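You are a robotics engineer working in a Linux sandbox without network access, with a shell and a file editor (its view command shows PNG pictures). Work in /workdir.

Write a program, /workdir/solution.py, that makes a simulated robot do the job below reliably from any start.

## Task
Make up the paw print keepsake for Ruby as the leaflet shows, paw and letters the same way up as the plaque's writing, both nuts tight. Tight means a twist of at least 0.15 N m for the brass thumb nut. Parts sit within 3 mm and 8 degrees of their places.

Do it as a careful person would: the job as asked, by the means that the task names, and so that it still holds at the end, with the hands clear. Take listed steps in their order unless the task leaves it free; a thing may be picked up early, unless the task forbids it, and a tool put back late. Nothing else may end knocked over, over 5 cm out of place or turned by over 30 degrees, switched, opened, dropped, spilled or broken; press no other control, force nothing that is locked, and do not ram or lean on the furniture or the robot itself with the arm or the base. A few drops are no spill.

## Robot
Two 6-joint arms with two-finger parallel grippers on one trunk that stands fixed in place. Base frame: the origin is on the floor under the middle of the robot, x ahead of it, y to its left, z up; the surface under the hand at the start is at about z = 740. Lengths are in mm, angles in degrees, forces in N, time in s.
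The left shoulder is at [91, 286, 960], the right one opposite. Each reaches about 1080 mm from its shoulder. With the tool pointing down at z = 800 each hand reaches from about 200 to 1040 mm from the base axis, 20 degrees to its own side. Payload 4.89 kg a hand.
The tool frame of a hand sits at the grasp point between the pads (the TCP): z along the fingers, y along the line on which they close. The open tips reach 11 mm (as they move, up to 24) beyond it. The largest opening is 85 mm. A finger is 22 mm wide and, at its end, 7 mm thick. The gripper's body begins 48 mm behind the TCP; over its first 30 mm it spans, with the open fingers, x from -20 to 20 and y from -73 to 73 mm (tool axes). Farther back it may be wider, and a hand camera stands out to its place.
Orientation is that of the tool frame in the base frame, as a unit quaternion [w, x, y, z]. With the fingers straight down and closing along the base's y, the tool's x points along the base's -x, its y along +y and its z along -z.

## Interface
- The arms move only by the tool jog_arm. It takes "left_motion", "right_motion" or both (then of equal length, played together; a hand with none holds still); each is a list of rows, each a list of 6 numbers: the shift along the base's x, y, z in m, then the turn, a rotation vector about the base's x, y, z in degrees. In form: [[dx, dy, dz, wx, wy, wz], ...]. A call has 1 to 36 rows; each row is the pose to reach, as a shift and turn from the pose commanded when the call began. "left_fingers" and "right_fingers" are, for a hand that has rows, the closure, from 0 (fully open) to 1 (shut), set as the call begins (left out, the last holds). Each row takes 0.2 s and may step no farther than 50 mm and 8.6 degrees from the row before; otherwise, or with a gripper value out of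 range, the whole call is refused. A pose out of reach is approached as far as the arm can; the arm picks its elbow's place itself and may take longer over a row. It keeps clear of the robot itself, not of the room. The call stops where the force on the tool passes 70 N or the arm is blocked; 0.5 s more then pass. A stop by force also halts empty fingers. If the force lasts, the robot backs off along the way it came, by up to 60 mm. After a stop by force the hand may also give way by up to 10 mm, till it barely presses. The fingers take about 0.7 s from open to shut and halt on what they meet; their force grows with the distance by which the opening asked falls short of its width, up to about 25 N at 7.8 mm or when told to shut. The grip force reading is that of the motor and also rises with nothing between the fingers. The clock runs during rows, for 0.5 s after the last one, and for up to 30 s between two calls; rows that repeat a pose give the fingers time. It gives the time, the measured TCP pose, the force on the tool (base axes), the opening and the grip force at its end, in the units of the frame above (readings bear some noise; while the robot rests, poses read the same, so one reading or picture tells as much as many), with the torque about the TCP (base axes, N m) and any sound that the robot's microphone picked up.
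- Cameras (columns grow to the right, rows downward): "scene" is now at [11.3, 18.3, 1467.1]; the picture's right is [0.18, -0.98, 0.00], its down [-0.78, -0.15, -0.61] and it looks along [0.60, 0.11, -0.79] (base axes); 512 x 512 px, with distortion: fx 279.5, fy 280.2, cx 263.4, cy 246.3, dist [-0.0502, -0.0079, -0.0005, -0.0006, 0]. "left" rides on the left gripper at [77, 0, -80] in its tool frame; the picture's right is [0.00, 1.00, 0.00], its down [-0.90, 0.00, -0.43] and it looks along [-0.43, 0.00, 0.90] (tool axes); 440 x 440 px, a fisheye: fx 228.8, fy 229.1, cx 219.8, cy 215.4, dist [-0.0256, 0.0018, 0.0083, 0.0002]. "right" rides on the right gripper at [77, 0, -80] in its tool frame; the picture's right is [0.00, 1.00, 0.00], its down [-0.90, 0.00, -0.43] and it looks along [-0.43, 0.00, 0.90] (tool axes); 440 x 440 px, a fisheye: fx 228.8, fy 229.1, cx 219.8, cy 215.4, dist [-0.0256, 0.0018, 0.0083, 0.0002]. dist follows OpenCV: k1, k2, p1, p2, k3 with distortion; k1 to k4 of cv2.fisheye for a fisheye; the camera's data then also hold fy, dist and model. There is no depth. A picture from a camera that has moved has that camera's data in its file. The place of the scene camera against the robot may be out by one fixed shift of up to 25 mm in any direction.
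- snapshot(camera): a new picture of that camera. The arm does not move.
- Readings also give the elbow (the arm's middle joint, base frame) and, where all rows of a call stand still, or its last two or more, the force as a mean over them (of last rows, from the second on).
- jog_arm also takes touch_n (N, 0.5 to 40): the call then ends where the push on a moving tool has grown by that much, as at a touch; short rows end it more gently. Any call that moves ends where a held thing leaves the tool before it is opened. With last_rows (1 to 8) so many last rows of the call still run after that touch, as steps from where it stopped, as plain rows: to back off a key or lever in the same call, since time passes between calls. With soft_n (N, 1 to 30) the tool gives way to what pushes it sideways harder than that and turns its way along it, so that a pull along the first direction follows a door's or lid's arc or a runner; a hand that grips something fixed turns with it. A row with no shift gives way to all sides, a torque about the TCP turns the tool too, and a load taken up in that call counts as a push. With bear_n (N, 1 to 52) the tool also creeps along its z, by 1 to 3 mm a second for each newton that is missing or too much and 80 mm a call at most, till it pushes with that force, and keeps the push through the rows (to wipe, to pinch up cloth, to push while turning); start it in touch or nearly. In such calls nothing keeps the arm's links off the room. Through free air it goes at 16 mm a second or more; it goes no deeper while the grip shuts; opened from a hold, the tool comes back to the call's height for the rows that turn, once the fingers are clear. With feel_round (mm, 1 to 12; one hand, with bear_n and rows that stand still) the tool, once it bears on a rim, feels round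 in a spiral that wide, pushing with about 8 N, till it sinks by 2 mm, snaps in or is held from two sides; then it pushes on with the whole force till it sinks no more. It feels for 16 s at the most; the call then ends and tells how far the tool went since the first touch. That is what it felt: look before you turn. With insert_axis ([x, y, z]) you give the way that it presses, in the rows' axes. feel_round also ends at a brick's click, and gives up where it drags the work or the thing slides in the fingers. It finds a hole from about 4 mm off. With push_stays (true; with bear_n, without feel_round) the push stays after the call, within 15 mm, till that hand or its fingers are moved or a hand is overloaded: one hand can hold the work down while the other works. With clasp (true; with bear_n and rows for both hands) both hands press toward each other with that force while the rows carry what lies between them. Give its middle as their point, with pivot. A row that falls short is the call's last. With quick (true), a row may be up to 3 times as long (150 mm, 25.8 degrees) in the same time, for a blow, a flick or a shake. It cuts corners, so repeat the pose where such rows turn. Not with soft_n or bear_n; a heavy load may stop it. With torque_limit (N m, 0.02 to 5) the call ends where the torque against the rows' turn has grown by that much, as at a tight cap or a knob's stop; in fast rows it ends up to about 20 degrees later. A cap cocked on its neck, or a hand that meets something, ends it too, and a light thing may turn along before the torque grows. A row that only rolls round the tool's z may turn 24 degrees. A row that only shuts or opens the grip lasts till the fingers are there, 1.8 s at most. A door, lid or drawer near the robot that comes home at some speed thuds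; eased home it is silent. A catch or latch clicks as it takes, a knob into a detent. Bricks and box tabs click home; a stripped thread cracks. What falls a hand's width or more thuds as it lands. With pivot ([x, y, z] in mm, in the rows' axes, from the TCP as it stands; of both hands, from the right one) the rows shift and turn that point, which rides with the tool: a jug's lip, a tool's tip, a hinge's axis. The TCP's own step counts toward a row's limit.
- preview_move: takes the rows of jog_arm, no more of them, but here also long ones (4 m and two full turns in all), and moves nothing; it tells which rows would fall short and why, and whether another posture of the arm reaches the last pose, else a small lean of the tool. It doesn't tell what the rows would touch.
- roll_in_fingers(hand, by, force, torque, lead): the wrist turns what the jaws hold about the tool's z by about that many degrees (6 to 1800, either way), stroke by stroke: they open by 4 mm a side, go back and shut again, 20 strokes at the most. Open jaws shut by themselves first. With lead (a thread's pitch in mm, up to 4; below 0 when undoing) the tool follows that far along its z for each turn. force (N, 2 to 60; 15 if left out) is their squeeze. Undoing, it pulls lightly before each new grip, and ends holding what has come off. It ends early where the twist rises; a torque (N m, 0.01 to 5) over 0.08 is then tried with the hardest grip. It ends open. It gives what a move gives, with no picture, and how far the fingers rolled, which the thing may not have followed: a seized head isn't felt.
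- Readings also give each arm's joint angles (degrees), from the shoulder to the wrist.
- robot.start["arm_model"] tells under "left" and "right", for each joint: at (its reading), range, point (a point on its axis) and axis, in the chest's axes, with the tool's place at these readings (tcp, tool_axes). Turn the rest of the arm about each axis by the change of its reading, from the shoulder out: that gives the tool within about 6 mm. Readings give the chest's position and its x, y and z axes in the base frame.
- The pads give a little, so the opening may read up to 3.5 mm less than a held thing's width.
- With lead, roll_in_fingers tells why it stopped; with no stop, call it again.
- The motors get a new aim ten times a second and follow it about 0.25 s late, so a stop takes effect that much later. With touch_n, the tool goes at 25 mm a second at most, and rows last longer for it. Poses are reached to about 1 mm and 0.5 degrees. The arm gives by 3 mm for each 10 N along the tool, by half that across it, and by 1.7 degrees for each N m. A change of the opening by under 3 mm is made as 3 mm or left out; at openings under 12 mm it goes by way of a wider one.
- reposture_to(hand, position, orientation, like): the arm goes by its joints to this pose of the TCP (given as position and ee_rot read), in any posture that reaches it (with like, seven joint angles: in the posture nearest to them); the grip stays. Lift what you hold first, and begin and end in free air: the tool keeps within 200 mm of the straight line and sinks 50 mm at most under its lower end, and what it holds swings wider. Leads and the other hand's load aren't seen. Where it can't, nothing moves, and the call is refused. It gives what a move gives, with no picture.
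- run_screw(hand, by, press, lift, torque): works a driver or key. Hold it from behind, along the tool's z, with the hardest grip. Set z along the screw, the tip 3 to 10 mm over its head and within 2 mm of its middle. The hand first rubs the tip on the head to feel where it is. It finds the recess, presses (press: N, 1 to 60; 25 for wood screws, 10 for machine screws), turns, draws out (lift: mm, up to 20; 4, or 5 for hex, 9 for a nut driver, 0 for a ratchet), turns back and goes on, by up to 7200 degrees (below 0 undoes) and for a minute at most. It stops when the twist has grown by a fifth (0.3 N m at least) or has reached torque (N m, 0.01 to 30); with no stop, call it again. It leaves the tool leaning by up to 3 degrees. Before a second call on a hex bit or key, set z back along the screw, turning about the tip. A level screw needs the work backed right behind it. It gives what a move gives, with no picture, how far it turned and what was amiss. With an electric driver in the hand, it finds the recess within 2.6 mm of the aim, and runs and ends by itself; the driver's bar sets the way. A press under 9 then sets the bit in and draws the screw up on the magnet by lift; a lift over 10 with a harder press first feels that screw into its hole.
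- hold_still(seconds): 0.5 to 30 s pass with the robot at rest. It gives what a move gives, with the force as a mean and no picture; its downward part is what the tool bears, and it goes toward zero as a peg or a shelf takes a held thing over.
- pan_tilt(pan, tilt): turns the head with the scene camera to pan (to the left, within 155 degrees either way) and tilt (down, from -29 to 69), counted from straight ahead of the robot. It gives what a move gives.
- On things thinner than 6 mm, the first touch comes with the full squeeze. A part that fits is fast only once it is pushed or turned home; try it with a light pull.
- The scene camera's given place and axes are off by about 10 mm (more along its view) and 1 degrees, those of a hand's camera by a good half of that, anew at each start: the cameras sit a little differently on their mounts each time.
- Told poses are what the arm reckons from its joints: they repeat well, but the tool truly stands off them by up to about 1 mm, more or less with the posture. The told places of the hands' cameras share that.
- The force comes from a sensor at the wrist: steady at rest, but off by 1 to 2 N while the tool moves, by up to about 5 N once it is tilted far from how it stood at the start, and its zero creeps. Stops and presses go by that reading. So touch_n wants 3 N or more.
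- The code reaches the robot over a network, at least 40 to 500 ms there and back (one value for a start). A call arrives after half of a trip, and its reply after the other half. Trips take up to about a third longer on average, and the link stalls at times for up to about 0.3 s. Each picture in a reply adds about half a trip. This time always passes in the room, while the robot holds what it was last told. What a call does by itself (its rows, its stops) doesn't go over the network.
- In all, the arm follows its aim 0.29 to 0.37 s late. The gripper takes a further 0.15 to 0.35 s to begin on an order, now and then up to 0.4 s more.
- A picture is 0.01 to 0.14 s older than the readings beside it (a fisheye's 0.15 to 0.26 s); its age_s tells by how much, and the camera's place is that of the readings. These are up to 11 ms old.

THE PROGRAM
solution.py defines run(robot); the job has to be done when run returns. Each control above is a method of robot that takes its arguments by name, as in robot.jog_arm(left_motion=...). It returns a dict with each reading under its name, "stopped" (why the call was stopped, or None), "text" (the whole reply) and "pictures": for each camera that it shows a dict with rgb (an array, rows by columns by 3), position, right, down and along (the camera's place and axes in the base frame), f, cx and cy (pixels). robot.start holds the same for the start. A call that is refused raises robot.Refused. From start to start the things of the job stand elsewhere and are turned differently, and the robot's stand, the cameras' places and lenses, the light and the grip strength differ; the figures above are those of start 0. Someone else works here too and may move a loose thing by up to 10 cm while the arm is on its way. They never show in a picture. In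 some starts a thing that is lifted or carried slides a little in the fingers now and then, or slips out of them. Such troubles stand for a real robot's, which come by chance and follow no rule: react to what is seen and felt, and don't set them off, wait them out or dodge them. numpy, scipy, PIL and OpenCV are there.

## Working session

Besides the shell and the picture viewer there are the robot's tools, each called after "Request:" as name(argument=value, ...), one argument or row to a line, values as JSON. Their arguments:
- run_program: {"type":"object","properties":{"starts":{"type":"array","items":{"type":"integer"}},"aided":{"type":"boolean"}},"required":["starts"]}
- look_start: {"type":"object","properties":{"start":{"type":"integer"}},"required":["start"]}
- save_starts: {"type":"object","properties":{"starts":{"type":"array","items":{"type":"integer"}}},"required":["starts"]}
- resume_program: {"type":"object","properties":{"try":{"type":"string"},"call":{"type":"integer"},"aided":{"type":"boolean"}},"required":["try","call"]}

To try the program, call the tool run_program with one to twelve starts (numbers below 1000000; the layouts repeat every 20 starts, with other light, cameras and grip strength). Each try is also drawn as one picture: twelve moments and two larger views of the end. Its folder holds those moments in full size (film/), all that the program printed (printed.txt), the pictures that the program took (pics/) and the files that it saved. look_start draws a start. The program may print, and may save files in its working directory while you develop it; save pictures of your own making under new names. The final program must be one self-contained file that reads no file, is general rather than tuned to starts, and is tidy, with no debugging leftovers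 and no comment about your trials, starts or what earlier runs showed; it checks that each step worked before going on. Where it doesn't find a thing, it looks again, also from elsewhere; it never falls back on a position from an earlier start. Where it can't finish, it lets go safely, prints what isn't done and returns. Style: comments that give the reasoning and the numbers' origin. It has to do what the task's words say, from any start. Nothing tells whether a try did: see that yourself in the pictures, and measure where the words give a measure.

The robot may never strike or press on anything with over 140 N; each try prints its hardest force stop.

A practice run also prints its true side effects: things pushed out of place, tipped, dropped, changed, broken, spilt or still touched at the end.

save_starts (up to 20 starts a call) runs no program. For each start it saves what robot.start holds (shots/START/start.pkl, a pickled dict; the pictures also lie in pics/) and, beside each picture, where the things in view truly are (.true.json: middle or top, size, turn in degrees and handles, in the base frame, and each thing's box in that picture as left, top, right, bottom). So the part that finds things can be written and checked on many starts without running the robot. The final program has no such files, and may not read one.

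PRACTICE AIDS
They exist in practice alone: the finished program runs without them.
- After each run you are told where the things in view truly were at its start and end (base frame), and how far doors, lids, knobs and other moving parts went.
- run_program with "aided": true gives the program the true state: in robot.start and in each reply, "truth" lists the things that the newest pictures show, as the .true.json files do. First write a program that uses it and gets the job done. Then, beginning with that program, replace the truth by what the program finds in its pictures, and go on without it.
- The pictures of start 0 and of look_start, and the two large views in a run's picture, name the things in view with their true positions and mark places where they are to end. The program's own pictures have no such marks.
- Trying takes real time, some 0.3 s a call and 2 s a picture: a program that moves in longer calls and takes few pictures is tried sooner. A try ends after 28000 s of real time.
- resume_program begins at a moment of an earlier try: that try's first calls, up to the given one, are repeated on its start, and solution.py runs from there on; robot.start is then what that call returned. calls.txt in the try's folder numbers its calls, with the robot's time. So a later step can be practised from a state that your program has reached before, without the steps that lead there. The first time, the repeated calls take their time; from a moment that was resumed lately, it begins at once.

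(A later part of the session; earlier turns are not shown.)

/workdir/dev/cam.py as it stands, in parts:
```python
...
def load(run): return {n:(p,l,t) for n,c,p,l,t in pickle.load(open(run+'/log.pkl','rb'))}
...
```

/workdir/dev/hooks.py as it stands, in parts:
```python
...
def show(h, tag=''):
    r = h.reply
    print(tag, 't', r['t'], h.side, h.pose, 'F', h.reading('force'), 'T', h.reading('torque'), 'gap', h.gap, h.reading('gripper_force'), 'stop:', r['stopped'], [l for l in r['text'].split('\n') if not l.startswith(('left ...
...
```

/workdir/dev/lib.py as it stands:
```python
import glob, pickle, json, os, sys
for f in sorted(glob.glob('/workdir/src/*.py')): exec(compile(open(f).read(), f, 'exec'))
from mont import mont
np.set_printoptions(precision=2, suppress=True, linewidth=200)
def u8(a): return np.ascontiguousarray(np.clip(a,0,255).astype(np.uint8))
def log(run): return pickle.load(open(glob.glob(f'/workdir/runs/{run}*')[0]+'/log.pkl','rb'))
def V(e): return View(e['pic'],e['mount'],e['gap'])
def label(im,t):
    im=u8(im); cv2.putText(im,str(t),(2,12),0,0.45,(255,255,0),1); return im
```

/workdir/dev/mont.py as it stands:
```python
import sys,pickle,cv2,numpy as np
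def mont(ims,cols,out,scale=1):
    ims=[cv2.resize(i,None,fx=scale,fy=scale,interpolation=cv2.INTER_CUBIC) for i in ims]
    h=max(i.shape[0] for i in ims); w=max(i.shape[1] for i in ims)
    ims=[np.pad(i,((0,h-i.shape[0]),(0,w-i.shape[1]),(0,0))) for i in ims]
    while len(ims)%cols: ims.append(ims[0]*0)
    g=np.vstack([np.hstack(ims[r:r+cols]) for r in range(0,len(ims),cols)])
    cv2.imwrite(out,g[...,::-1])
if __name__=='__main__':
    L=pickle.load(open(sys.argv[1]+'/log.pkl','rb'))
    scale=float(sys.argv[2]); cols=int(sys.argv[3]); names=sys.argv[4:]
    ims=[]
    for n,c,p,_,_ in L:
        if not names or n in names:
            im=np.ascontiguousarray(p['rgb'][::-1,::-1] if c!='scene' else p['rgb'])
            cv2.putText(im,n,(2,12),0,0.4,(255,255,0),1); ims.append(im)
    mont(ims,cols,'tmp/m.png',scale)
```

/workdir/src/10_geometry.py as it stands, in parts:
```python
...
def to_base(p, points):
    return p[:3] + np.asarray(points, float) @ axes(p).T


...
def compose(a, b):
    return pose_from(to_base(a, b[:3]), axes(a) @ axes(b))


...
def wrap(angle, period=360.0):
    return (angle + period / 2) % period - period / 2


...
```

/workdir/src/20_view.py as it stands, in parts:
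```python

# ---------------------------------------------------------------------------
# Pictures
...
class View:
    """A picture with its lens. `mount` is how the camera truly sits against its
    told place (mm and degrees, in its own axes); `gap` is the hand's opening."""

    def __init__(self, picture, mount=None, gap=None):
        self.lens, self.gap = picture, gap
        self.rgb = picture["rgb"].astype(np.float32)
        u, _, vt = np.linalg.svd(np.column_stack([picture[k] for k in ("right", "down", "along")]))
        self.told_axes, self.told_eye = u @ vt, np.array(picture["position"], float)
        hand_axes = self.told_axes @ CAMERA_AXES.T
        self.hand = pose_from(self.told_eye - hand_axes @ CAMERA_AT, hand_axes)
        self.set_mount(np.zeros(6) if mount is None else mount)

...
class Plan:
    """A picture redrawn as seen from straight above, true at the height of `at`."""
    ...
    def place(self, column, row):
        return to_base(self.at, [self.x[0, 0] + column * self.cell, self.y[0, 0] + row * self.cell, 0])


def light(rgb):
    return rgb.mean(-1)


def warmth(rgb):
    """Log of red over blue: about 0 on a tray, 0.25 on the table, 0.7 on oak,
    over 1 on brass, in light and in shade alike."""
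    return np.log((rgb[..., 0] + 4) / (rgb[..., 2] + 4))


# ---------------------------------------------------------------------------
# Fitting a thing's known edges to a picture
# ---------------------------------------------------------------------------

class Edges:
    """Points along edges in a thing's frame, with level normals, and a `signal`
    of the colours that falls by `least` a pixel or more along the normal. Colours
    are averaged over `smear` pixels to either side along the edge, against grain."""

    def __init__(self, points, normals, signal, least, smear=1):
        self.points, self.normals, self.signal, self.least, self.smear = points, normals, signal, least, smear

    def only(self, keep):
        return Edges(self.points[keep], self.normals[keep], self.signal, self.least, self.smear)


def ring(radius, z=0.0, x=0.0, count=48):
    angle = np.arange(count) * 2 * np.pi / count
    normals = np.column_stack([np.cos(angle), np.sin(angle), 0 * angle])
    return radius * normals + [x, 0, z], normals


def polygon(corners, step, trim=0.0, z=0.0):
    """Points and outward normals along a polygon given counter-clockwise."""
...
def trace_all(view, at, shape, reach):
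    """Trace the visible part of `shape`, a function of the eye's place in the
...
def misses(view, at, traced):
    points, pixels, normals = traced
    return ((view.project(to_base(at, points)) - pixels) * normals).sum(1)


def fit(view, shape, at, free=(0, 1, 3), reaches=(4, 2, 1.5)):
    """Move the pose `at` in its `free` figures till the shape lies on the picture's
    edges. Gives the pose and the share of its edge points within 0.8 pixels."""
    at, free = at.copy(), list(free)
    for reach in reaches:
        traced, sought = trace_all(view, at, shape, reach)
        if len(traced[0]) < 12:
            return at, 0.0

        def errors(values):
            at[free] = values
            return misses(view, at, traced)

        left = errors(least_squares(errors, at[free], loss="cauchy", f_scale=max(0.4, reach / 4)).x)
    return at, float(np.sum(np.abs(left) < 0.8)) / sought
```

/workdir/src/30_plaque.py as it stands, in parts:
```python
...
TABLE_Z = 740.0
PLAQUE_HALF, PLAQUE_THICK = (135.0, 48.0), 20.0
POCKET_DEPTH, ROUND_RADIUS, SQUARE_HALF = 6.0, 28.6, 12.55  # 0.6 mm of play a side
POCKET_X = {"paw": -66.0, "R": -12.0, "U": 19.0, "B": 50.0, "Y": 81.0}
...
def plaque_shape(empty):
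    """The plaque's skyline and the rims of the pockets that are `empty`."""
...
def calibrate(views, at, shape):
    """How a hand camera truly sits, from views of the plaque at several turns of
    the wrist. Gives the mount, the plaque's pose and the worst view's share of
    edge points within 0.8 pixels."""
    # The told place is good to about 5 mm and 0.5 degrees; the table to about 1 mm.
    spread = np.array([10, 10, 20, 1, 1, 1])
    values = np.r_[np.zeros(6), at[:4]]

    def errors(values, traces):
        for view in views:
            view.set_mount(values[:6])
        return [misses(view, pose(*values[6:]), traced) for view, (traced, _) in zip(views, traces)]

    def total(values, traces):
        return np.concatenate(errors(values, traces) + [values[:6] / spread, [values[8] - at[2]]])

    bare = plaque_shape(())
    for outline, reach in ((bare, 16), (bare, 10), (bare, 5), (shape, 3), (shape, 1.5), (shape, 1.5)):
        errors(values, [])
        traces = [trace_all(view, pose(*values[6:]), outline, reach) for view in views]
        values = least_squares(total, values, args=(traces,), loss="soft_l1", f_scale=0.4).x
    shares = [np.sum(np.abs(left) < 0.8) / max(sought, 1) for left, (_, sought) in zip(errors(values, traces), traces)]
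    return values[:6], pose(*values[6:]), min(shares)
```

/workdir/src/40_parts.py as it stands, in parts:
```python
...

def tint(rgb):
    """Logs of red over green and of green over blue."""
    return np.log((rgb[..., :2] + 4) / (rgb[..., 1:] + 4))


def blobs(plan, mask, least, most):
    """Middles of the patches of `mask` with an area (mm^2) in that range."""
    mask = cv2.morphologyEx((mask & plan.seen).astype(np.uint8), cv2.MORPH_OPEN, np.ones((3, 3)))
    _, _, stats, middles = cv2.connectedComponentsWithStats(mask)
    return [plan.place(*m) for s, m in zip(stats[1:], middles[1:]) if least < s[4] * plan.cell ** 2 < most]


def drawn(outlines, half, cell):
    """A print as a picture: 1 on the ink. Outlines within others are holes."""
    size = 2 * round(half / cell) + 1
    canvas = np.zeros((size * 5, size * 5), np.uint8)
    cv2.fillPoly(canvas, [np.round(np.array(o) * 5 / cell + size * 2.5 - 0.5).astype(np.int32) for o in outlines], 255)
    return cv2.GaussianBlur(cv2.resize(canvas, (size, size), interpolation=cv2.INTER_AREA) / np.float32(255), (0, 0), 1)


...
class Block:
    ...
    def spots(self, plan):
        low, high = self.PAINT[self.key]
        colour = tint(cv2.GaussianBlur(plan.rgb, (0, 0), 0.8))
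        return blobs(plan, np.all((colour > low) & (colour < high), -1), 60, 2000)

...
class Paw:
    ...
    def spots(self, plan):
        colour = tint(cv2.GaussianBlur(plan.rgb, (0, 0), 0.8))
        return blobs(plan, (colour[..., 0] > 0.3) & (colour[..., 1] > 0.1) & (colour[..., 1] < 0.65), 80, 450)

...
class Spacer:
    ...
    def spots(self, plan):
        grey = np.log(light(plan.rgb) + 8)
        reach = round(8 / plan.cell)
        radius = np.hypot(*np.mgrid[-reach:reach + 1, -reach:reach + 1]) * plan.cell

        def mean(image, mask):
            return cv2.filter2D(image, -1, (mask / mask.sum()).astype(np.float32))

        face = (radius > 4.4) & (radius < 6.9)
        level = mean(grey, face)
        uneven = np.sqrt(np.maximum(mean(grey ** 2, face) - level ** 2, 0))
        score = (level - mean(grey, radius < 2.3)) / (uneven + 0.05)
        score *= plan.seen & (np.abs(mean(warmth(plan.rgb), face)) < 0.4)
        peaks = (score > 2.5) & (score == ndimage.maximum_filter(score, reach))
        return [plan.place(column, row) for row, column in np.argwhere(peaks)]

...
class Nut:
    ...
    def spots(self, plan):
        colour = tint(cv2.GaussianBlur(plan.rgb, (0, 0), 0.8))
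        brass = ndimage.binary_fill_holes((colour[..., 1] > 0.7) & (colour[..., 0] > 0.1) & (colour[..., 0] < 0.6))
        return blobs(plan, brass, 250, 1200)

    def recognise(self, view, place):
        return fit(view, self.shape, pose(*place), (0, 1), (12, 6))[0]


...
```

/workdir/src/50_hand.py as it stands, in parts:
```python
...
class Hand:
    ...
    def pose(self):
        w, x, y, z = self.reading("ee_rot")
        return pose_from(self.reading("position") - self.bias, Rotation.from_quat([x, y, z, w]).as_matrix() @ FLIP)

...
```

```bash
cd /workdir && python3 - <<'E'
s=open('src/20_view.py').read()
s=s.replace('''    """A picture with its lens. `mount` is how the camera truly sits against its
    told place (mm and degrees, in its own axes); `gap` is the hand's opening."""

    def __init__(self, picture, mount=None, gap=None):''','''    """A picture with its lens. For a hand's camera, `mount` is how it truly sits
    against its told place (mm and degrees, in its own axes), `gap` is the hand's
    opening and `lift` is what the arm's told heights lack."""

    def __init__(self, picture, mount=None, gap=None, lift=0.0):''')
s=s.replace('''u @ vt, np.array(picture["position"], float)''','''u @ vt, np.add(picture["position"], [0, 0, lift])''')
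s=s.replace('''        return to_base(self.at, [self.x[0, 0] + column * self.cell, self.y[0, 0] + row * self.cell, 0])
''','''        return to_base(self.at, [self.x[0, 0] + column * self.cell, self.y[0, 0] + row * self.cell, 0])

    def patches(self, mask, least, most):
        """The patches of `mask` with an area (mm^2) in that range, each as a mask."""
        mask = cv2.morphologyEx((mask & self.seen).astype(np.uint8), cv2.MORPH_OPEN, np.ones((3, 3)))
        _, labels, stats, _ = cv2.connectedComponentsWithStats(mask)
        return [labels == i for i, s in enumerate(stats) if i and least < s[4] * self.cell ** 2 < most]

    def middle(self, patch):
        return self.place(*np.argwhere(patch).mean(0)[::-1])

    def bar(self, signal, half, hollow=0.0):
        """Where a bar of these half sizes stands out most in `signal` against a 10 mm
        band on either side. Its middle, `hollow` mm to each side of its axis, is left
        out. Gives the pose, good but for half a turn, and the contrast."""
        reach = round((np.hypot(*half) + 14) / self.cell)
        y, x = np.mgrid[-reach:reach + 1, -reach:reach + 1] * self.cell
        layers = np.dstack([signal * self.seen, self.seen]).astype(np.float32)

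        def mean(mask):
            sums = cv2.filter2D(layers, -1, np.float32(mask / mask.sum()), borderType=cv2.BORDER_CONSTANT)
            return np.where(sums[..., 1] > 0.35, sums[..., 0] / np.maximum(sums[..., 1], 0.35), np.nan)

        best = (0.0, 0.0, None)
        for yaw in range(0, 180, 3):
            c, s = np.cos(np.radians(yaw)), np.sin(np.radians(yaw))
            along, across = np.abs(c * x + s * y) - half[0], c * y - s * x
            inside = mean((along < 0) & (np.abs(across) < half[1]) & (np.abs(across) >= hollow))
            sides = np.maximum(*(mean((along < 0) & (np.abs(side * across - half[1] - 6) < 5)) for side in (1, -1)))
            ends = mean((np.abs(along - 6) < 5) & (np.abs(across) < half[1]))
            score = np.nan_to_num(inside - sides + 0.3 * np.nan_to_num(inside - ends), nan=-1)
            row, column = np.unravel_index(score.argmax(), score.shape)
            if score[row, column] > best[0]:
                best = (score[row, column], (inside - sides)[row, column], pose(*self.place(column, row), self.at[3] + yaw))
        return best[2], best[1]
''')
s=s.replace('''def light(rgb):
    return rgb.mean(-1)
''','''def light(rgb):
    return rgb.mean(-1)


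def tint(rgb):
    """Logs of red over green and of green over blue: about (0, 0) on a tray,
    (0.08, 0.17) on the table and (0.28, 0.43) on oak, give or take 0.05 of cast."""
    return np.log((rgb[..., :2] + 4) / (rgb[..., 1:] + 4))
''')
i=s.index('def warmth'); j=s.index('# ------',i)
s=s[:i]+s[j:]
i=s.index('def fit(')
s=s[:i]+'''def fit(views, shape, at, free=(0, 1, 3), reaches=(4, 2, 1.5)):
    """Move the pose `at` in its `free` figures till the shape lies on the pictures'
    edges. Gives the pose and, of the worst picture, the share of edge points that
    lie within 0.8 pixels."""
    at, free = at.copy(), list(free)
    for reach in reaches:
        traces = [trace_all(view, at, shape, reach) for view in views]
        if min(len(traced[0]) for traced, _ in traces) < 12:
            return at, 0.0

        def errors(values):
            at[free] = values
            return np.concatenate([misses(view, at, traced) for view, (traced, _) in zip(views, traces)])

        at[free] = least_squares(errors, at[free], loss="cauchy", f_scale=max(0.4, reach / 4)).x
    return at, worst_share(views, at, traces)


def worst_share(views, at, traces):
    return min(np.sum(np.abs(misses(view, at, traced)) < 0.8) / max(sought, 1)
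               for view, (traced, sought) in zip(views, traces))
'''
open('src/20_view.py','w').write(s)

s=open('src/30_plaque.py').read()
s=s.replace('''PLAQUE_HALF, PLAQUE_THICK = (135.0, 48.0), 20.0
POCKET_DEPTH, ROUND_RADIUS, SQUARE_HALF = 6.0, 28.6, 12.55''','''PLAQUE_HALF, PLAQUE_Z = (135.0, 48.0), TABLE_Z + 20
POCKET_DEPTH, ROUND_RADIUS, SQUARE_HALF = 7.0, 28.6, 12.55''')
s=s.replace('''    shares = [np.sum(np.abs(left) < 0.8) / max(sought, 1) for left, (_, sought) in zip(errors(values, traces), traces)]
    return values[:6], pose(*values[6:]), min(shares)
''','''    errors(values, [])
    return values[:6], pose(*values[6:]), worst_share(views, pose(*values[6:]), traces)


def spot_plaque(view, around, half, cell):
    """The plaque's rough pose, or None. Only the two ledges beside the pane are
    asked to look like oak, so it is found with the pane on as well."""
    plan = Plan(view, pose(*around[:2], PLAQUE_Z), half, cell)
    at, contrast = plan.bar(np.clip(tint(plan.rgb)[..., 1], 0.15, 0.5), PLAQUE_HALF, hollow=32)
    return at if contrast > 0.08 else None


def way_up(view, at):
    """`at` or its half turn, whichever has the writing on the ledge below the
    letters (x from -20 to 89, y from -42 to -33); None if that doesn't show."""
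    poses, ink = [at, at + pose(0, 0, 0, 180)], []
    for candidate in poses:
        plan = Plan(view, compose(candidate, pose(34.5, -37.5, 0)), (54, 3), 0.5)
        if plan.seen.mean() < 0.3:
            return None
        # The letters' strokes run across the ledge, the wood's grain along it.
        profile = np.log(light(plan.rgb)).mean(0)
        ink.append(np.mean(np.abs(profile - ndimage.gaussian_filter1d(profile, 8))[plan.seen.all(0)]))
    return poses[int(np.argmax(ink))] if max(ink) > 2 * min(ink) else None


def spot_trays(view):
    """The trays in a head-camera picture, the left one first, each as points all
    over it; and points all over the bare table."""
    plan = Plan(view, pose(750, 0, TABLE_Z), (450, 750), 4)  # all that the hands can reach
    grey, colour = light(plan.rgb), tint(cv2.GaussianBlur(plan.rgb, (0, 0), 1))
    bright = plan.seen & (grey > np.percentile(grey[plan.seen], 60))
    grey, colour = grey / np.median(grey[bright]), colour - np.median(colour[bright], 0)
    table = plan.seen & (np.abs(colour).max(-1) < 0.07) & (grey > 0.55)
    # A tray is about half as bright as the table and has none of its warmth.
    tray = (grey > 0.25) & (grey < 0.8) & (colour.sum(-1) < -0.12) & (colour[..., 0] > -0.35)
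    points = to_base(plan.at, np.dstack([plan.x, plan.y, 0 * plan.x]))
    trays = [points[patch] for patch in plan.patches(ndimage.binary_fill_holes(tray), 40000, 100000)]
    return sorted(trays, key=lambda t: -t[:, 1].mean()), points[table]
''')
open('src/30_plaque.py','w').write(s)

s=open('src/40_parts.py').read()
i=s.index('def tint'); j=s.index('def drawn')
s=s[:i]+s[j:]
s=s.replace('return blobs(plan, np.all((colour > low) & (colour < high), -1), 60, 2000)','return [plan.middle(p) for p in plan.patches(np.all((colour > low) & (colour < high), -1), 60, 2000)]')
s=s.replace('''        return blobs(plan, (colour[..., 0] > 0.3) & (colour[..., 1] > 0.1) & (colour[..., 1] < 0.65), 80, 450)''','''        brown = (colour[..., 0] > 0.3) & (colour[..., 1] > 0.1) & (colour[..., 1] < 0.65)
        return [plan.middle(p) for p in plan.patches(brown, 80, 450)]''')
s=s.replace('return blobs(plan, brass, 250, 1200)','return [plan.middle(p) for p in plan.patches(brass, 250, 1200)]')
s=s.replace('np.abs(mean(warmth(plan.rgb), face)) < 0.4','np.abs(mean(tint(plan.rgb).sum(-1), face)) < 0.4')
s=s.replace('fit(view, self.shape','fit([view], self.shape')
open('src/40_parts.py','w').write(s)
E
cat > dev/t14.py <<'E'
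from lib import *
import time
for d in sorted(glob.glob('runs/013*')):
    e=pickle.load(open(d+'/log.pkl','rb'))[0]; v=V(e)
    t0=time.time(); at=spot_plaque(v,(750,0),(450,750),5); t1=time.time()
    pl=[t for t in e['truth'] if 'oak' in t['name']][0]
    trays,table=spot_trays(v)
    plan = Plan(v, pose(750,0, PLAQUE_Z), (450,750), 5); c=plan.bar(np.clip(tint(plan.rgb)[..., 1], 0.15, 0.5), PLAQUE_HALF, hollow=32)[1]
    print(d[5:],at[:2]-pl['centre'][:2],wrap(at[3]-pl['yaw'],180),round(c,2),[(t.mean(0)[:2].round(),t[:,0].min(),len(t)*16) for t in trays],np.percentile(table[np.abs(table[:,1]-60)<150,0],1),round(t1-t0,1))
E
python3 dev/t14.py
```

```text
Traceback (most recent call last):
  File "/workdir/dev/t14.py", line 4, in <module>
    e=pickle.load(open(d+'/log.pkl','rb'))[0]; v=V(e)
                  ~~~~^^^^^^^^^^^^^^^^^^^
FileNotFoundError: [Errno 2] No such file or directory: 'runs/013_start0/log.pkl'
```

```bash
cd /workdir && ls runs/013_start0/pics; cat runs/013_start0/pics/*scene.json | head -30 | tr -d '\n' | cut -c1-900; cat > dev/t14.py <<'E'
from lib import *
import time
def loadpic(f):
    j=json.load(open(f[:-4]+'.json')); j['rgb']=cv2.imread(f)[...,::-1]; return j
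for d in sorted(glob.glob('runs/013*')):
    v=View(loadpic(sorted(glob.glob(d+'/pics/*scene.png'))[-1])); s=int(d.split('start')[1])
    t0=time.time(); at=spot_plaque(v,(750,0),(450,750),5); t1=time.time()
    T=[t for f in glob.glob(f'shots/{s}/**/*.true.json',recursive=True) for t in (lambda j: j if isinstance(j,list) else j['things'])(json.load(open(f)))]
    pl=[t for t in T if 'oak' in t['name']][0]
    trays,table=spot_trays(v)
    plan = Plan(v, pose(750,0, PLAQUE_Z), (450,750), 5); c=plan.bar(np.clip(tint(plan.rgb)[..., 1], 0.15, 0.5), PLAQUE_HALF, hollow=32)[1]
    print(d[5:],at[:2]-pl['centre'][:2],wrap(at[3]-pl['yaw'],180),round(c,2),[(t.mean(0)[:2].round(),int(t[:,0].min()),len(t)*16) for t in trays],np.percentile(table[np.abs(table[:,1]-60)<150,0],1),round(t1-t0,1))
E
python3 dev/t14.py
```

```text
000_left.json
000_left.png
000_right.json
000_right.png
000_scene.json
000_scene.png
001_left.json
001_left.png
002_right.json
002_right.png
007_scene.json
007_scene.png
{"position": [11.3, 18.3, 1467.1], "right": [0.185, -0.9827, 0.0], "down": [-0.7794, -0.1467, -0.6091], "along": [0.5986, 0.1127, -0.7931], "f": 279.5, "cx": 263.4, "cy": 246.3, "fy": 280.2, "dist": [-0.0502, -0.0079, -0.0005, -0.0006, 0], "model": "radial", "age_s": 0.025}{"position": [26.9, 9.7, 1486.5], "right": [0.0859, -0.9963, 0.0], "down": [-0.6673, -0.0575, -0.7426], "along": [0.7398, 0.0638, -0.6697], "f": 279.5, "cx": 263.4, "cy": 246.3, "fy": 280.2, "dist": [-0.0502, -0.0079, -0.0005, -0.0006, 0], "model": "radial", "age_s": 0.035}
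013_start0 [-13.  -2.] 1.0 0.17 [(array([854., 478.]), 738, 47968), (array([ 856., -124.]), 734, 68544)] 450.0 1.6
013_start11 [ 3. -8.] 0.0 0.14 [(array([936., 480.]), 814, 53968), (array([904., -95.]), 786, 68336)] 502.0 1.7
013_start12 [ -5. -31.] -1.0 0.14 [(array([858., 346.]), 746, 47184), (array([ 852., -273.]), 730, 66192)] 450.0 1.6
013_start13 [ 316. -220.] 55.0 0.1 [(array([869., 273.]), 750, 50192), (array([ 880., -333.]), 746, 69216)] 458.0 1.4
013_start15 [-11. -16.] -2.0 0.2 [(array([863., 368.]), 746, 50880), (array([ 853., -232.]), 730, 67936)] 442.0 1.5
013_start16 [-23.  -5.] 3.0 0.12 [(array([847., 382.]), 730, 50848), (array([ 832., -209.]), 714, 66336)] 434.0 1.6
013_start18 [-67.  10.] -1.0 0.17 [(array([857., 332.]), 746, 47248), (array([ 847., -233.]), 730, 61360)] 458.0 1.6
013_start19 [-23.  -8.] 2.0 0.16 [(array([849., 372.]), 734, 49376), (array([ 850., -222.]), 718, 69280)] 442.0 1.5
013_start3 [-21.  13.] 1.0 0.17 [(array([898., 452.]), 782, 50960), (array([ 893., -126.]), 774, 65952)] 486.0 1.5Traceback (most recent call last):
  File "/workdir/dev/t14.py", line 12, in <module>
    print(d[5:],at[:2]-pl['centre'][:2],wrap(at[3]-pl['yaw'],180),round(c,2),[(t.mean(0)[:2].round(),int(t[:,0].min()),len(t)*16) for t in trays],np.percentile(table[np.abs(table[:,1]-60)<150,0],1),round(t1-t0,1))
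                ~~^^^^
TypeError: 'NoneType' object is not subscriptable
```

```bash
cd /workdir && python3 - <<'E'
s=open('src/20_view.py').read()
s=s.replace('''    def bar(self, signal, half, hollow=0.0):
        """Where a bar of these half sizes stands out most in `signal` against a 10 mm
        band on either side. Its middle, `hollow` mm to each side of its axis, is left
        out. Gives the pose, good but for half a turn, and the contrast."""''','''    def bar(self, signal, half):
        """Where a bar of these half sizes stands out most in `signal` against a 10 mm
        band on either side. Gives the pose, good but for half a turn, and the contrast."""''')
s=s.replace(' & (np.abs(across) >= hollow))',')')
open('src/20_view.py','w').write(s)
s=open('src/30_plaque.py').read()
i=s.index('def spot_plaque'); j=s.index('def way_up')
s=s[:i]+'''def spot_plaque(view, around, half):
    """The plaque's rough pose, or None. Oak is yellower than the table, even under
    the pane, and less red than the floor."""
    plan = Plan(view, pose(*around[:2], PLAQUE_Z), half, 5)
    colour = tint(plan.rgb)
    at, contrast = plan.bar(np.clip(colour[..., 1] * (colour[..., 0] < 0.5), 0.1, 0.5), PLAQUE_HALF)
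    return at if contrast > 0.07 else None


'''+s[j:]
open('src/30_plaque.py','w').write(s)
E
cat > dev/t14.py <<'E'
from lib import *
import time
def loadpic(f):
    j=json.load(open(f[:-4]+'.json')); j['rgb']=cv2.imread(f)[...,::-1]; return j
def truth(s): return [t for f in glob.glob(f'shots/{s}/**/*.true.json',recursive=True) for t in (lambda j: j if isinstance(j,list) else j['things'])(json.load(open(f)))]
ob=Plan.bar
def bar(self,*a):
    r=ob(self,*a); global c; c=r[1]; return r
Plan.bar=bar
for d in sorted(glob.glob('runs/013*')):
    v=View(loadpic(sorted(glob.glob(d+'/pics/*scene.png'))[-1])); s=int(d.split('start')[1])
    at=spot_plaque(v,(750,0),(450,750))
    pl=[t for t in truth(s) if 'oak' in t['name']][0]
    trays,table=spot_trays(v)
    print(d[5:],at[:2]-pl['centre'][:2],wrap(at[3]-pl['yaw'],180),round(c,2),len(trays),[len(t)*16 for t in trays])
for r in ('005','006'):
  for e in log(r):
    if e['name'].startswith(('cal','after','hover')):
        v=V(e); at=spot_plaque(v,v.hand,(250,250))
        if at is None: print(e['name'],None,c); continue
        a,q=fit([v],plaque_shape(()),at,reaches=(16,8,4,2)); w=way_up(v,a)
        print(e['name'],at[[0,1,3]],round(c,2),a[[0,1,3]],round(q,2),None if w is None else round(wrap(w[3])))
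E
python3 dev/t14.py
```

```text
013_start0 [-13.  -2.] 1.0 0.19 2 [47968, 68544]
013_start11 [ 3. -8.] 0.0 0.14 2 [53968, 68336]
013_start12 [ -5. -31.] -1.0 0.15 2 [47184, 66192]
013_start13 [ 11. -10.] -14.0 0.09 2 [50192, 69216]
013_start15 [ 14. -21.] -2.0 0.19 2 [50880, 67936]
013_start16 [-23.  -5.] 3.0 0.11 2 [50848, 66336]
013_start18 [-67.  10.] -1.0 0.19 2 [47248, 61360]
013_start19 [-18.  -8.] -1.0 0.17 2 [49376, 69280]
013_start3 [-21.  13.] 1.0 0.19 2 [50960, 65952]
013_start5 [-5. -8.] 11.0 0.1 2 [49136, 67232]
013_start7 [-36.   3.] 1.0 0.13 2 [49392, 64656]
013_start8 [ 10. -18.] 0.0 0.23 2 [50448, 68144]
cal [830.88 102.19  93.  ] 0.19 [830.07 102.96  93.83] 0.5 -86
cal [830.65  52.02  93.  ] 0.13 [835.16  45.59  93.27] 0.69 -87
cal [825.77  81.89  99.  ] 0.09 [832.75 103.35  93.38] 0.79 -87
cal [820.97 102.33  93.  ] 0.16 [819.07 102.62  93.66] 0.5 -86
cal [589.89  60.08  90.  ] 0.2 [590.29  59.03  90.16] 0.99 -90
cal [584.67  60.21  93.  ] 0.11 [590.42  59.11  90.28] 0.93 -90
cal [584.96  34.8   93.  ] 0.11 [590.81  59.2   89.97] 0.96 -90
cal [589.83  59.88  90.  ] 0.18 [590.4   58.99  90.15] 0.99 -90
cal [595.22  24.13  93.  ] 0.13 [591.82  50.41  90.  ] 0.5 -90
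cal [655.12 -55.72 162.  ] 0.08 [574.65 -19.63 177.74] 0.0 None
cal [580.26  44.15 102.  ] 0.08 [592.57  52.53  90.12] 0.79 -90
cal [590.06 119.07  87.  ] 0.11 [586.2   97.19  89.87] 0.36 -90
cal [831.04 102.07  93.  ] 0.19 [830.17 102.86  93.82] 0.5 -86
cal [830.64  52.02  93.  ] 0.14 [835.12  45.67  93.26] 0.66 -87
cal [825.9   82.26  99.  ] 0.09 [832.91 103.26  93.4 ] 0.79 -87
cal [820.76 102.    93.  ] 0.16 [819.1  102.63  93.67] 0.5 -86
cal [589.66  59.91  90.  ] 0.2 [589.95  59.39  90.02] 0.99 -90
cal [584.97  59.91  93.  ] 0.11 [590.83  58.99  89.83] 0.88 -90
cal [585.    39.94  93.  ] 0.11 [590.86  59.71  89.77] 0.96 -90
cal [589.95  59.87  90.  ] 0.18 [590.53  59.16  90.05] 0.99 -90
hover_paw [594.53  79.21  93.  ] 0.13 [590.99  79.52  90.57] 0.55 None
after_paw [590.64  62.59  87.  ] 0.14 [589.43  60.66  88.41] 0.99 -92
hover_R [590.91  60.97  90.  ] 0.13 [589.33  60.77  88.43] 1.0 None
after_R [589.61  62.07  90.  ] 0.14 [589.13  60.93  88.45] 0.99 None
hover_U [583.46 -17.96  87.  ] 0.15 [587.08 -18.23  88.42] 1.0 None
after_U [588.11  60.8   87.  ] 0.16 [588.93  60.75  88.42] 1.0 -92
hover_B [587.77 -34.12  90.  ] 0.16 [586.54 -32.35  88.42] 0.76 None
after_B [546.64 -69.7   63.  ] 0.14 [ 521.22 -119.89   62.08] 0.0 None
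hover_Y [591.35 119.94  87.  ] 0.16 [590.43 121.75  88.45] 0.84 None
after_Y [588.59 -25.21  90.  ] 0.12 [588.96 -27.73  89.08] 0.76 None
cal [593.6   16.33  87.  ] 0.1 [590.25   8.95  88.59] 0.34 -91
cal None 0.06849289
cal None 0.066675544
cal None 0.069783315
hover_spacer [588.09   2.21  87.  ] 0.13 [590.42   4.91  89.24] 0.67 None
after_spacer [588.05  57.21  87.  ] 0.13 [591.01  61.81  89.19] 0.82 -91
hover_spacer [574.36  18.52 102.  ] 0.09 [590.88  93.08  89.01] 1.0 None
after_spacer [553.38  39.06 111.  ] 0.13 [581.9  -33.9  113.16] 0.0 113
hover_pane None 0.040175438
after_pane None 0.062421113
hover_nut None 0.067328274
```

```bash
cd /workdir && python3 - <<'E'
s=open('src/20_view.py').read()
i=s.index('    def bar('); j=s.index('def light(')
s=s[:i]+'''    def total(self, image, mask):
        """At each place, the sum of the seen part of `image` under `mask` laid there."""
        return cv2.filter2D(np.float32(image * self.seen), -1, np.float32(mask), borderType=cv2.BORDER_CONSTANT)

    def mean(self, image, mask):
        """The same as a mean; not a number where under a third of the mask is seen."""
        count = self.total(1, mask)
        return self.total(image, mask) / np.where(count > mask.sum() / 3, count, np.nan)

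    def best(self, radius, score):
        """The pose, good but for half a turn, at which a long thing scores best, and that
        score. `score` gets masks' coordinates along and across the thing, in mm."""
        reach = round(radius / self.cell)
        y, x = np.mgrid[-reach:reach + 1, -reach:reach + 1] * self.cell
        best = (None, 0.0)
        for yaw in range(0, 180, 3):
            c, s = np.cos(np.radians(yaw)), np.sin(np.radians(yaw))
            scores = np.nan_to_num(score(c * x + s * y, c * y - s * x))
            row, column = np.unravel_index(scores.argmax(), scores.shape)
            if scores[row, column] > best[1]:
                best = (pose(*self.place(column, row), self.at[3] + yaw), scores[row, column])
        return best

    def against_table(self):
        """Brightness as a share of the table's, and tint() less the table's. The
        table is the largest bright thing about."""
        grey, colour = light(self.rgb), tint(self.rgb)
        bright = self.seen & (grey >= np.percentile(grey[self.seen], 70))
        return grey / np.median(grey[bright]), colour - np.median(colour[bright], 0)


'''+s[j:]
open('src/20_view.py','w').write(s)
s=open('src/30_plaque.py').read()
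i=s.index('def spot_plaque'); j=s.index('def way_up')
s=s[:i]+'''def spot_plaque(view, around, half):
    """The plaque's rough pose, or None. Oak is warmer than the table, by about 0.45,
    and brighter than the floor."""
    plan = Plan(view, pose(*around[:2], PLAQUE_Z), half, 4)
    grey, colour = plan.against_table()
    oak = (colour.sum(-1) > 0.2) & (colour[..., 1] > 0.08) & (grey > 0.3)

    def score(along, across):
        # Parts and pane may hide the middle, so only the ledges beside them must be oak.
        inside = (np.abs(along) < PLAQUE_HALF[0]) & (np.abs(across) < PLAQUE_HALF[1])
        return (plan.total(oak, inside) - plan.total(~oak, inside & (np.abs(across) > 34))) / inside.sum()

    at, share = plan.best(145, score)
    return at if share > 0.15 else None


'''+s[j:]
s=s.replace('''    grey, colour = light(plan.rgb), tint(cv2.GaussianBlur(plan.rgb, (0, 0), 1))
    bright = plan.seen & (grey > np.percentile(grey[plan.seen], 60))
    grey, colour = grey / np.median(grey[bright]), colour - np.median(colour[bright], 0)
''','''    grey, colour = plan.against_table()
''')
open('src/30_plaque.py','w').write(s)
E
sed -i 's/Plan.bar/Plan.best/g' dev/t14.py; python3 dev/t14.py
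```

```text
013_start0 [-2. -2.] 1.0 0.98 2 [47760, 68096]
013_start11 [ 11. -11.] 3.0 1.0 2 [53328, 68096]
013_start12 [ -1. -30.] -1.0 1.0 2 [46864, 65872]
013_start13 [ 14. -10.] 1.0 0.99 2 [49952, 69120]
013_start15 [ -5. -16.] -2.0 0.99 2 [50432, 67920]
013_start16 [-18.   1.] 0.0 0.97 2 [50464, 65792]
013_start18 [-63.  10.] -1.0 0.95 2 [46896, 61072]
013_start19 [-13. -12.] -1.0 0.99 2 [49344, 69136]
013_start3 [-14.  15.] 1.0 0.99 2 [50592, 65712]
013_start5 [  5. -10.] -1.0 0.97 2 [48784, 66928]
013_start7 [-32.   4.] -2.0 0.96 2 [49344, 64720]
013_start8 [  4. -18.] 0.0 1.0 2 [50272, 68288]
cal [833.88  98.19  93.  ] 0.97 [830.07 102.96  93.83] 0.5 -86
cal [825.65 110.02  93.  ] 0.93 [831.75 104.84  93.32] 0.72 -87
cal [829.77 105.89  93.  ] 0.96 [832.05 114.83  93.39] 0.79 -87
cal [817.97 110.33  93.  ] 0.95 [819.07 102.62  93.66] 0.5 -86
cal [589.89  60.08  90.  ] 0.93 [590.29  59.03  90.16] 0.99 -90
cal [589.67  60.21  90.  ] 0.92 [590.42  59.11  90.27] 0.93 -90
cal [589.96  59.8   90.  ] 0.92 [590.81  59.2   89.97] 0.96 -90
cal [589.83  59.88  90.  ] 0.92 [590.4   58.99  90.15] 0.99 -90
cal [594.22  51.13  90.  ] 0.98 [591.82  50.5   90.  ] 0.51 -90
cal [586.12  63.28  90.  ] 0.94 [594.94  70.29  89.88] 0.74 -90
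cal [586.26  55.15  90.  ] 0.96 [592.57  52.54  90.12] 0.79 -90
cal [590.06  67.07  90.  ] 0.97 [586.12  67.39  89.88] 0.49 -90
cal [834.04  98.07  93.  ] 0.97 [830.17 102.86  93.82] 0.5 -86
cal [825.64 110.02  93.  ] 0.92 [831.26 113.48  93.27] 0.77 -87
cal [829.9  106.26  93.  ] 0.96 [832.91 103.26  93.4 ] 0.79 -87
cal [821.76 106.    93.  ] 0.95 [819.1  102.63  93.67] 0.5 -86
cal [589.66  59.91  90.  ] 0.93 [589.95  59.39  90.02] 0.99 -90
cal [589.97  59.91  90.  ] 0.93 [590.83  58.99  89.83] 0.88 -90
cal [590.    59.94  90.  ] 0.92 [590.86  59.71  89.77] 0.96 -90
cal [589.95  59.87  90.  ] 0.92 [590.53  59.16  90.05] 0.99 -90
hover_paw [589.53  60.21  90.  ] 0.38 [591.11  60.15  90.52] 1.0 None
after_paw [590.64  63.59  90.  ] 0.85 [589.43  60.65  88.41] 0.99 -92
hover_R [590.91  62.97  90.  ] 0.37 [589.33  60.77  88.43] 1.0 None
after_R [589.61  60.07  90.  ] 0.63 [589.13  60.93  88.45] 0.99 None
hover_U [588.46  54.04  90.  ] 0.44 [589.09  54.29  88.46] 1.0 -92
after_U [588.11  60.8   90.  ] 0.68 [588.93  60.75  88.42] 1.0 -92
hover_B [587.77  22.88  90.  ] 0.41 [588.15  25.26  88.44] 1.0 -92
after_B [586.64  38.3   90.  ] 0.61 [588.85  60.32  88.42] 0.99 -92
hover_Y [586.35  -8.06  90.  ] 0.41 [586.9   -7.71  88.44] 1.0 -92
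after_Y [588.59   3.79  90.  ] 0.55 [589.52   7.59  89.1 ] 0.9 -91
cal [596.6   57.33  90.  ] 0.77 [591.39  54.52  88.58] 0.49 -91
cal [588.72  65.47  87.  ] 0.72 [595.15  73.5   88.54] 0.73 -91
cal [588.97  65.15  87.  ] 0.71 [592.32  56.56  88.59] 0.79 -91
cal [588.32  53.72  87.  ] 0.75 [586.26  52.82  88.48] 0.5 -92
hover_spacer [589.09  61.21  90.  ] 0.46 [591.18  61.78  89.11] 0.9 -91
after_spacer [593.05 157.21  90.  ] 0.48 [592.8  179.88  88.93] 0.63 None
hover_spacer [589.36  56.52  90.  ] 0.16 [590.7  112.18  89.31] 0.0 None
after_spacer [588.38  57.06  90.  ] 0.22 [590.38  88.75  89.09] 0.0 None
hover_pane None 0.007019783024888321
after_pane [590.44  60.61  90.  ] 0.27 [590.67  62.34  89.14] 0.98 -91
hover_nut [593.51 160.57  90.  ] 0.16 [593.16 179.41  88.92] 0.62 None
```

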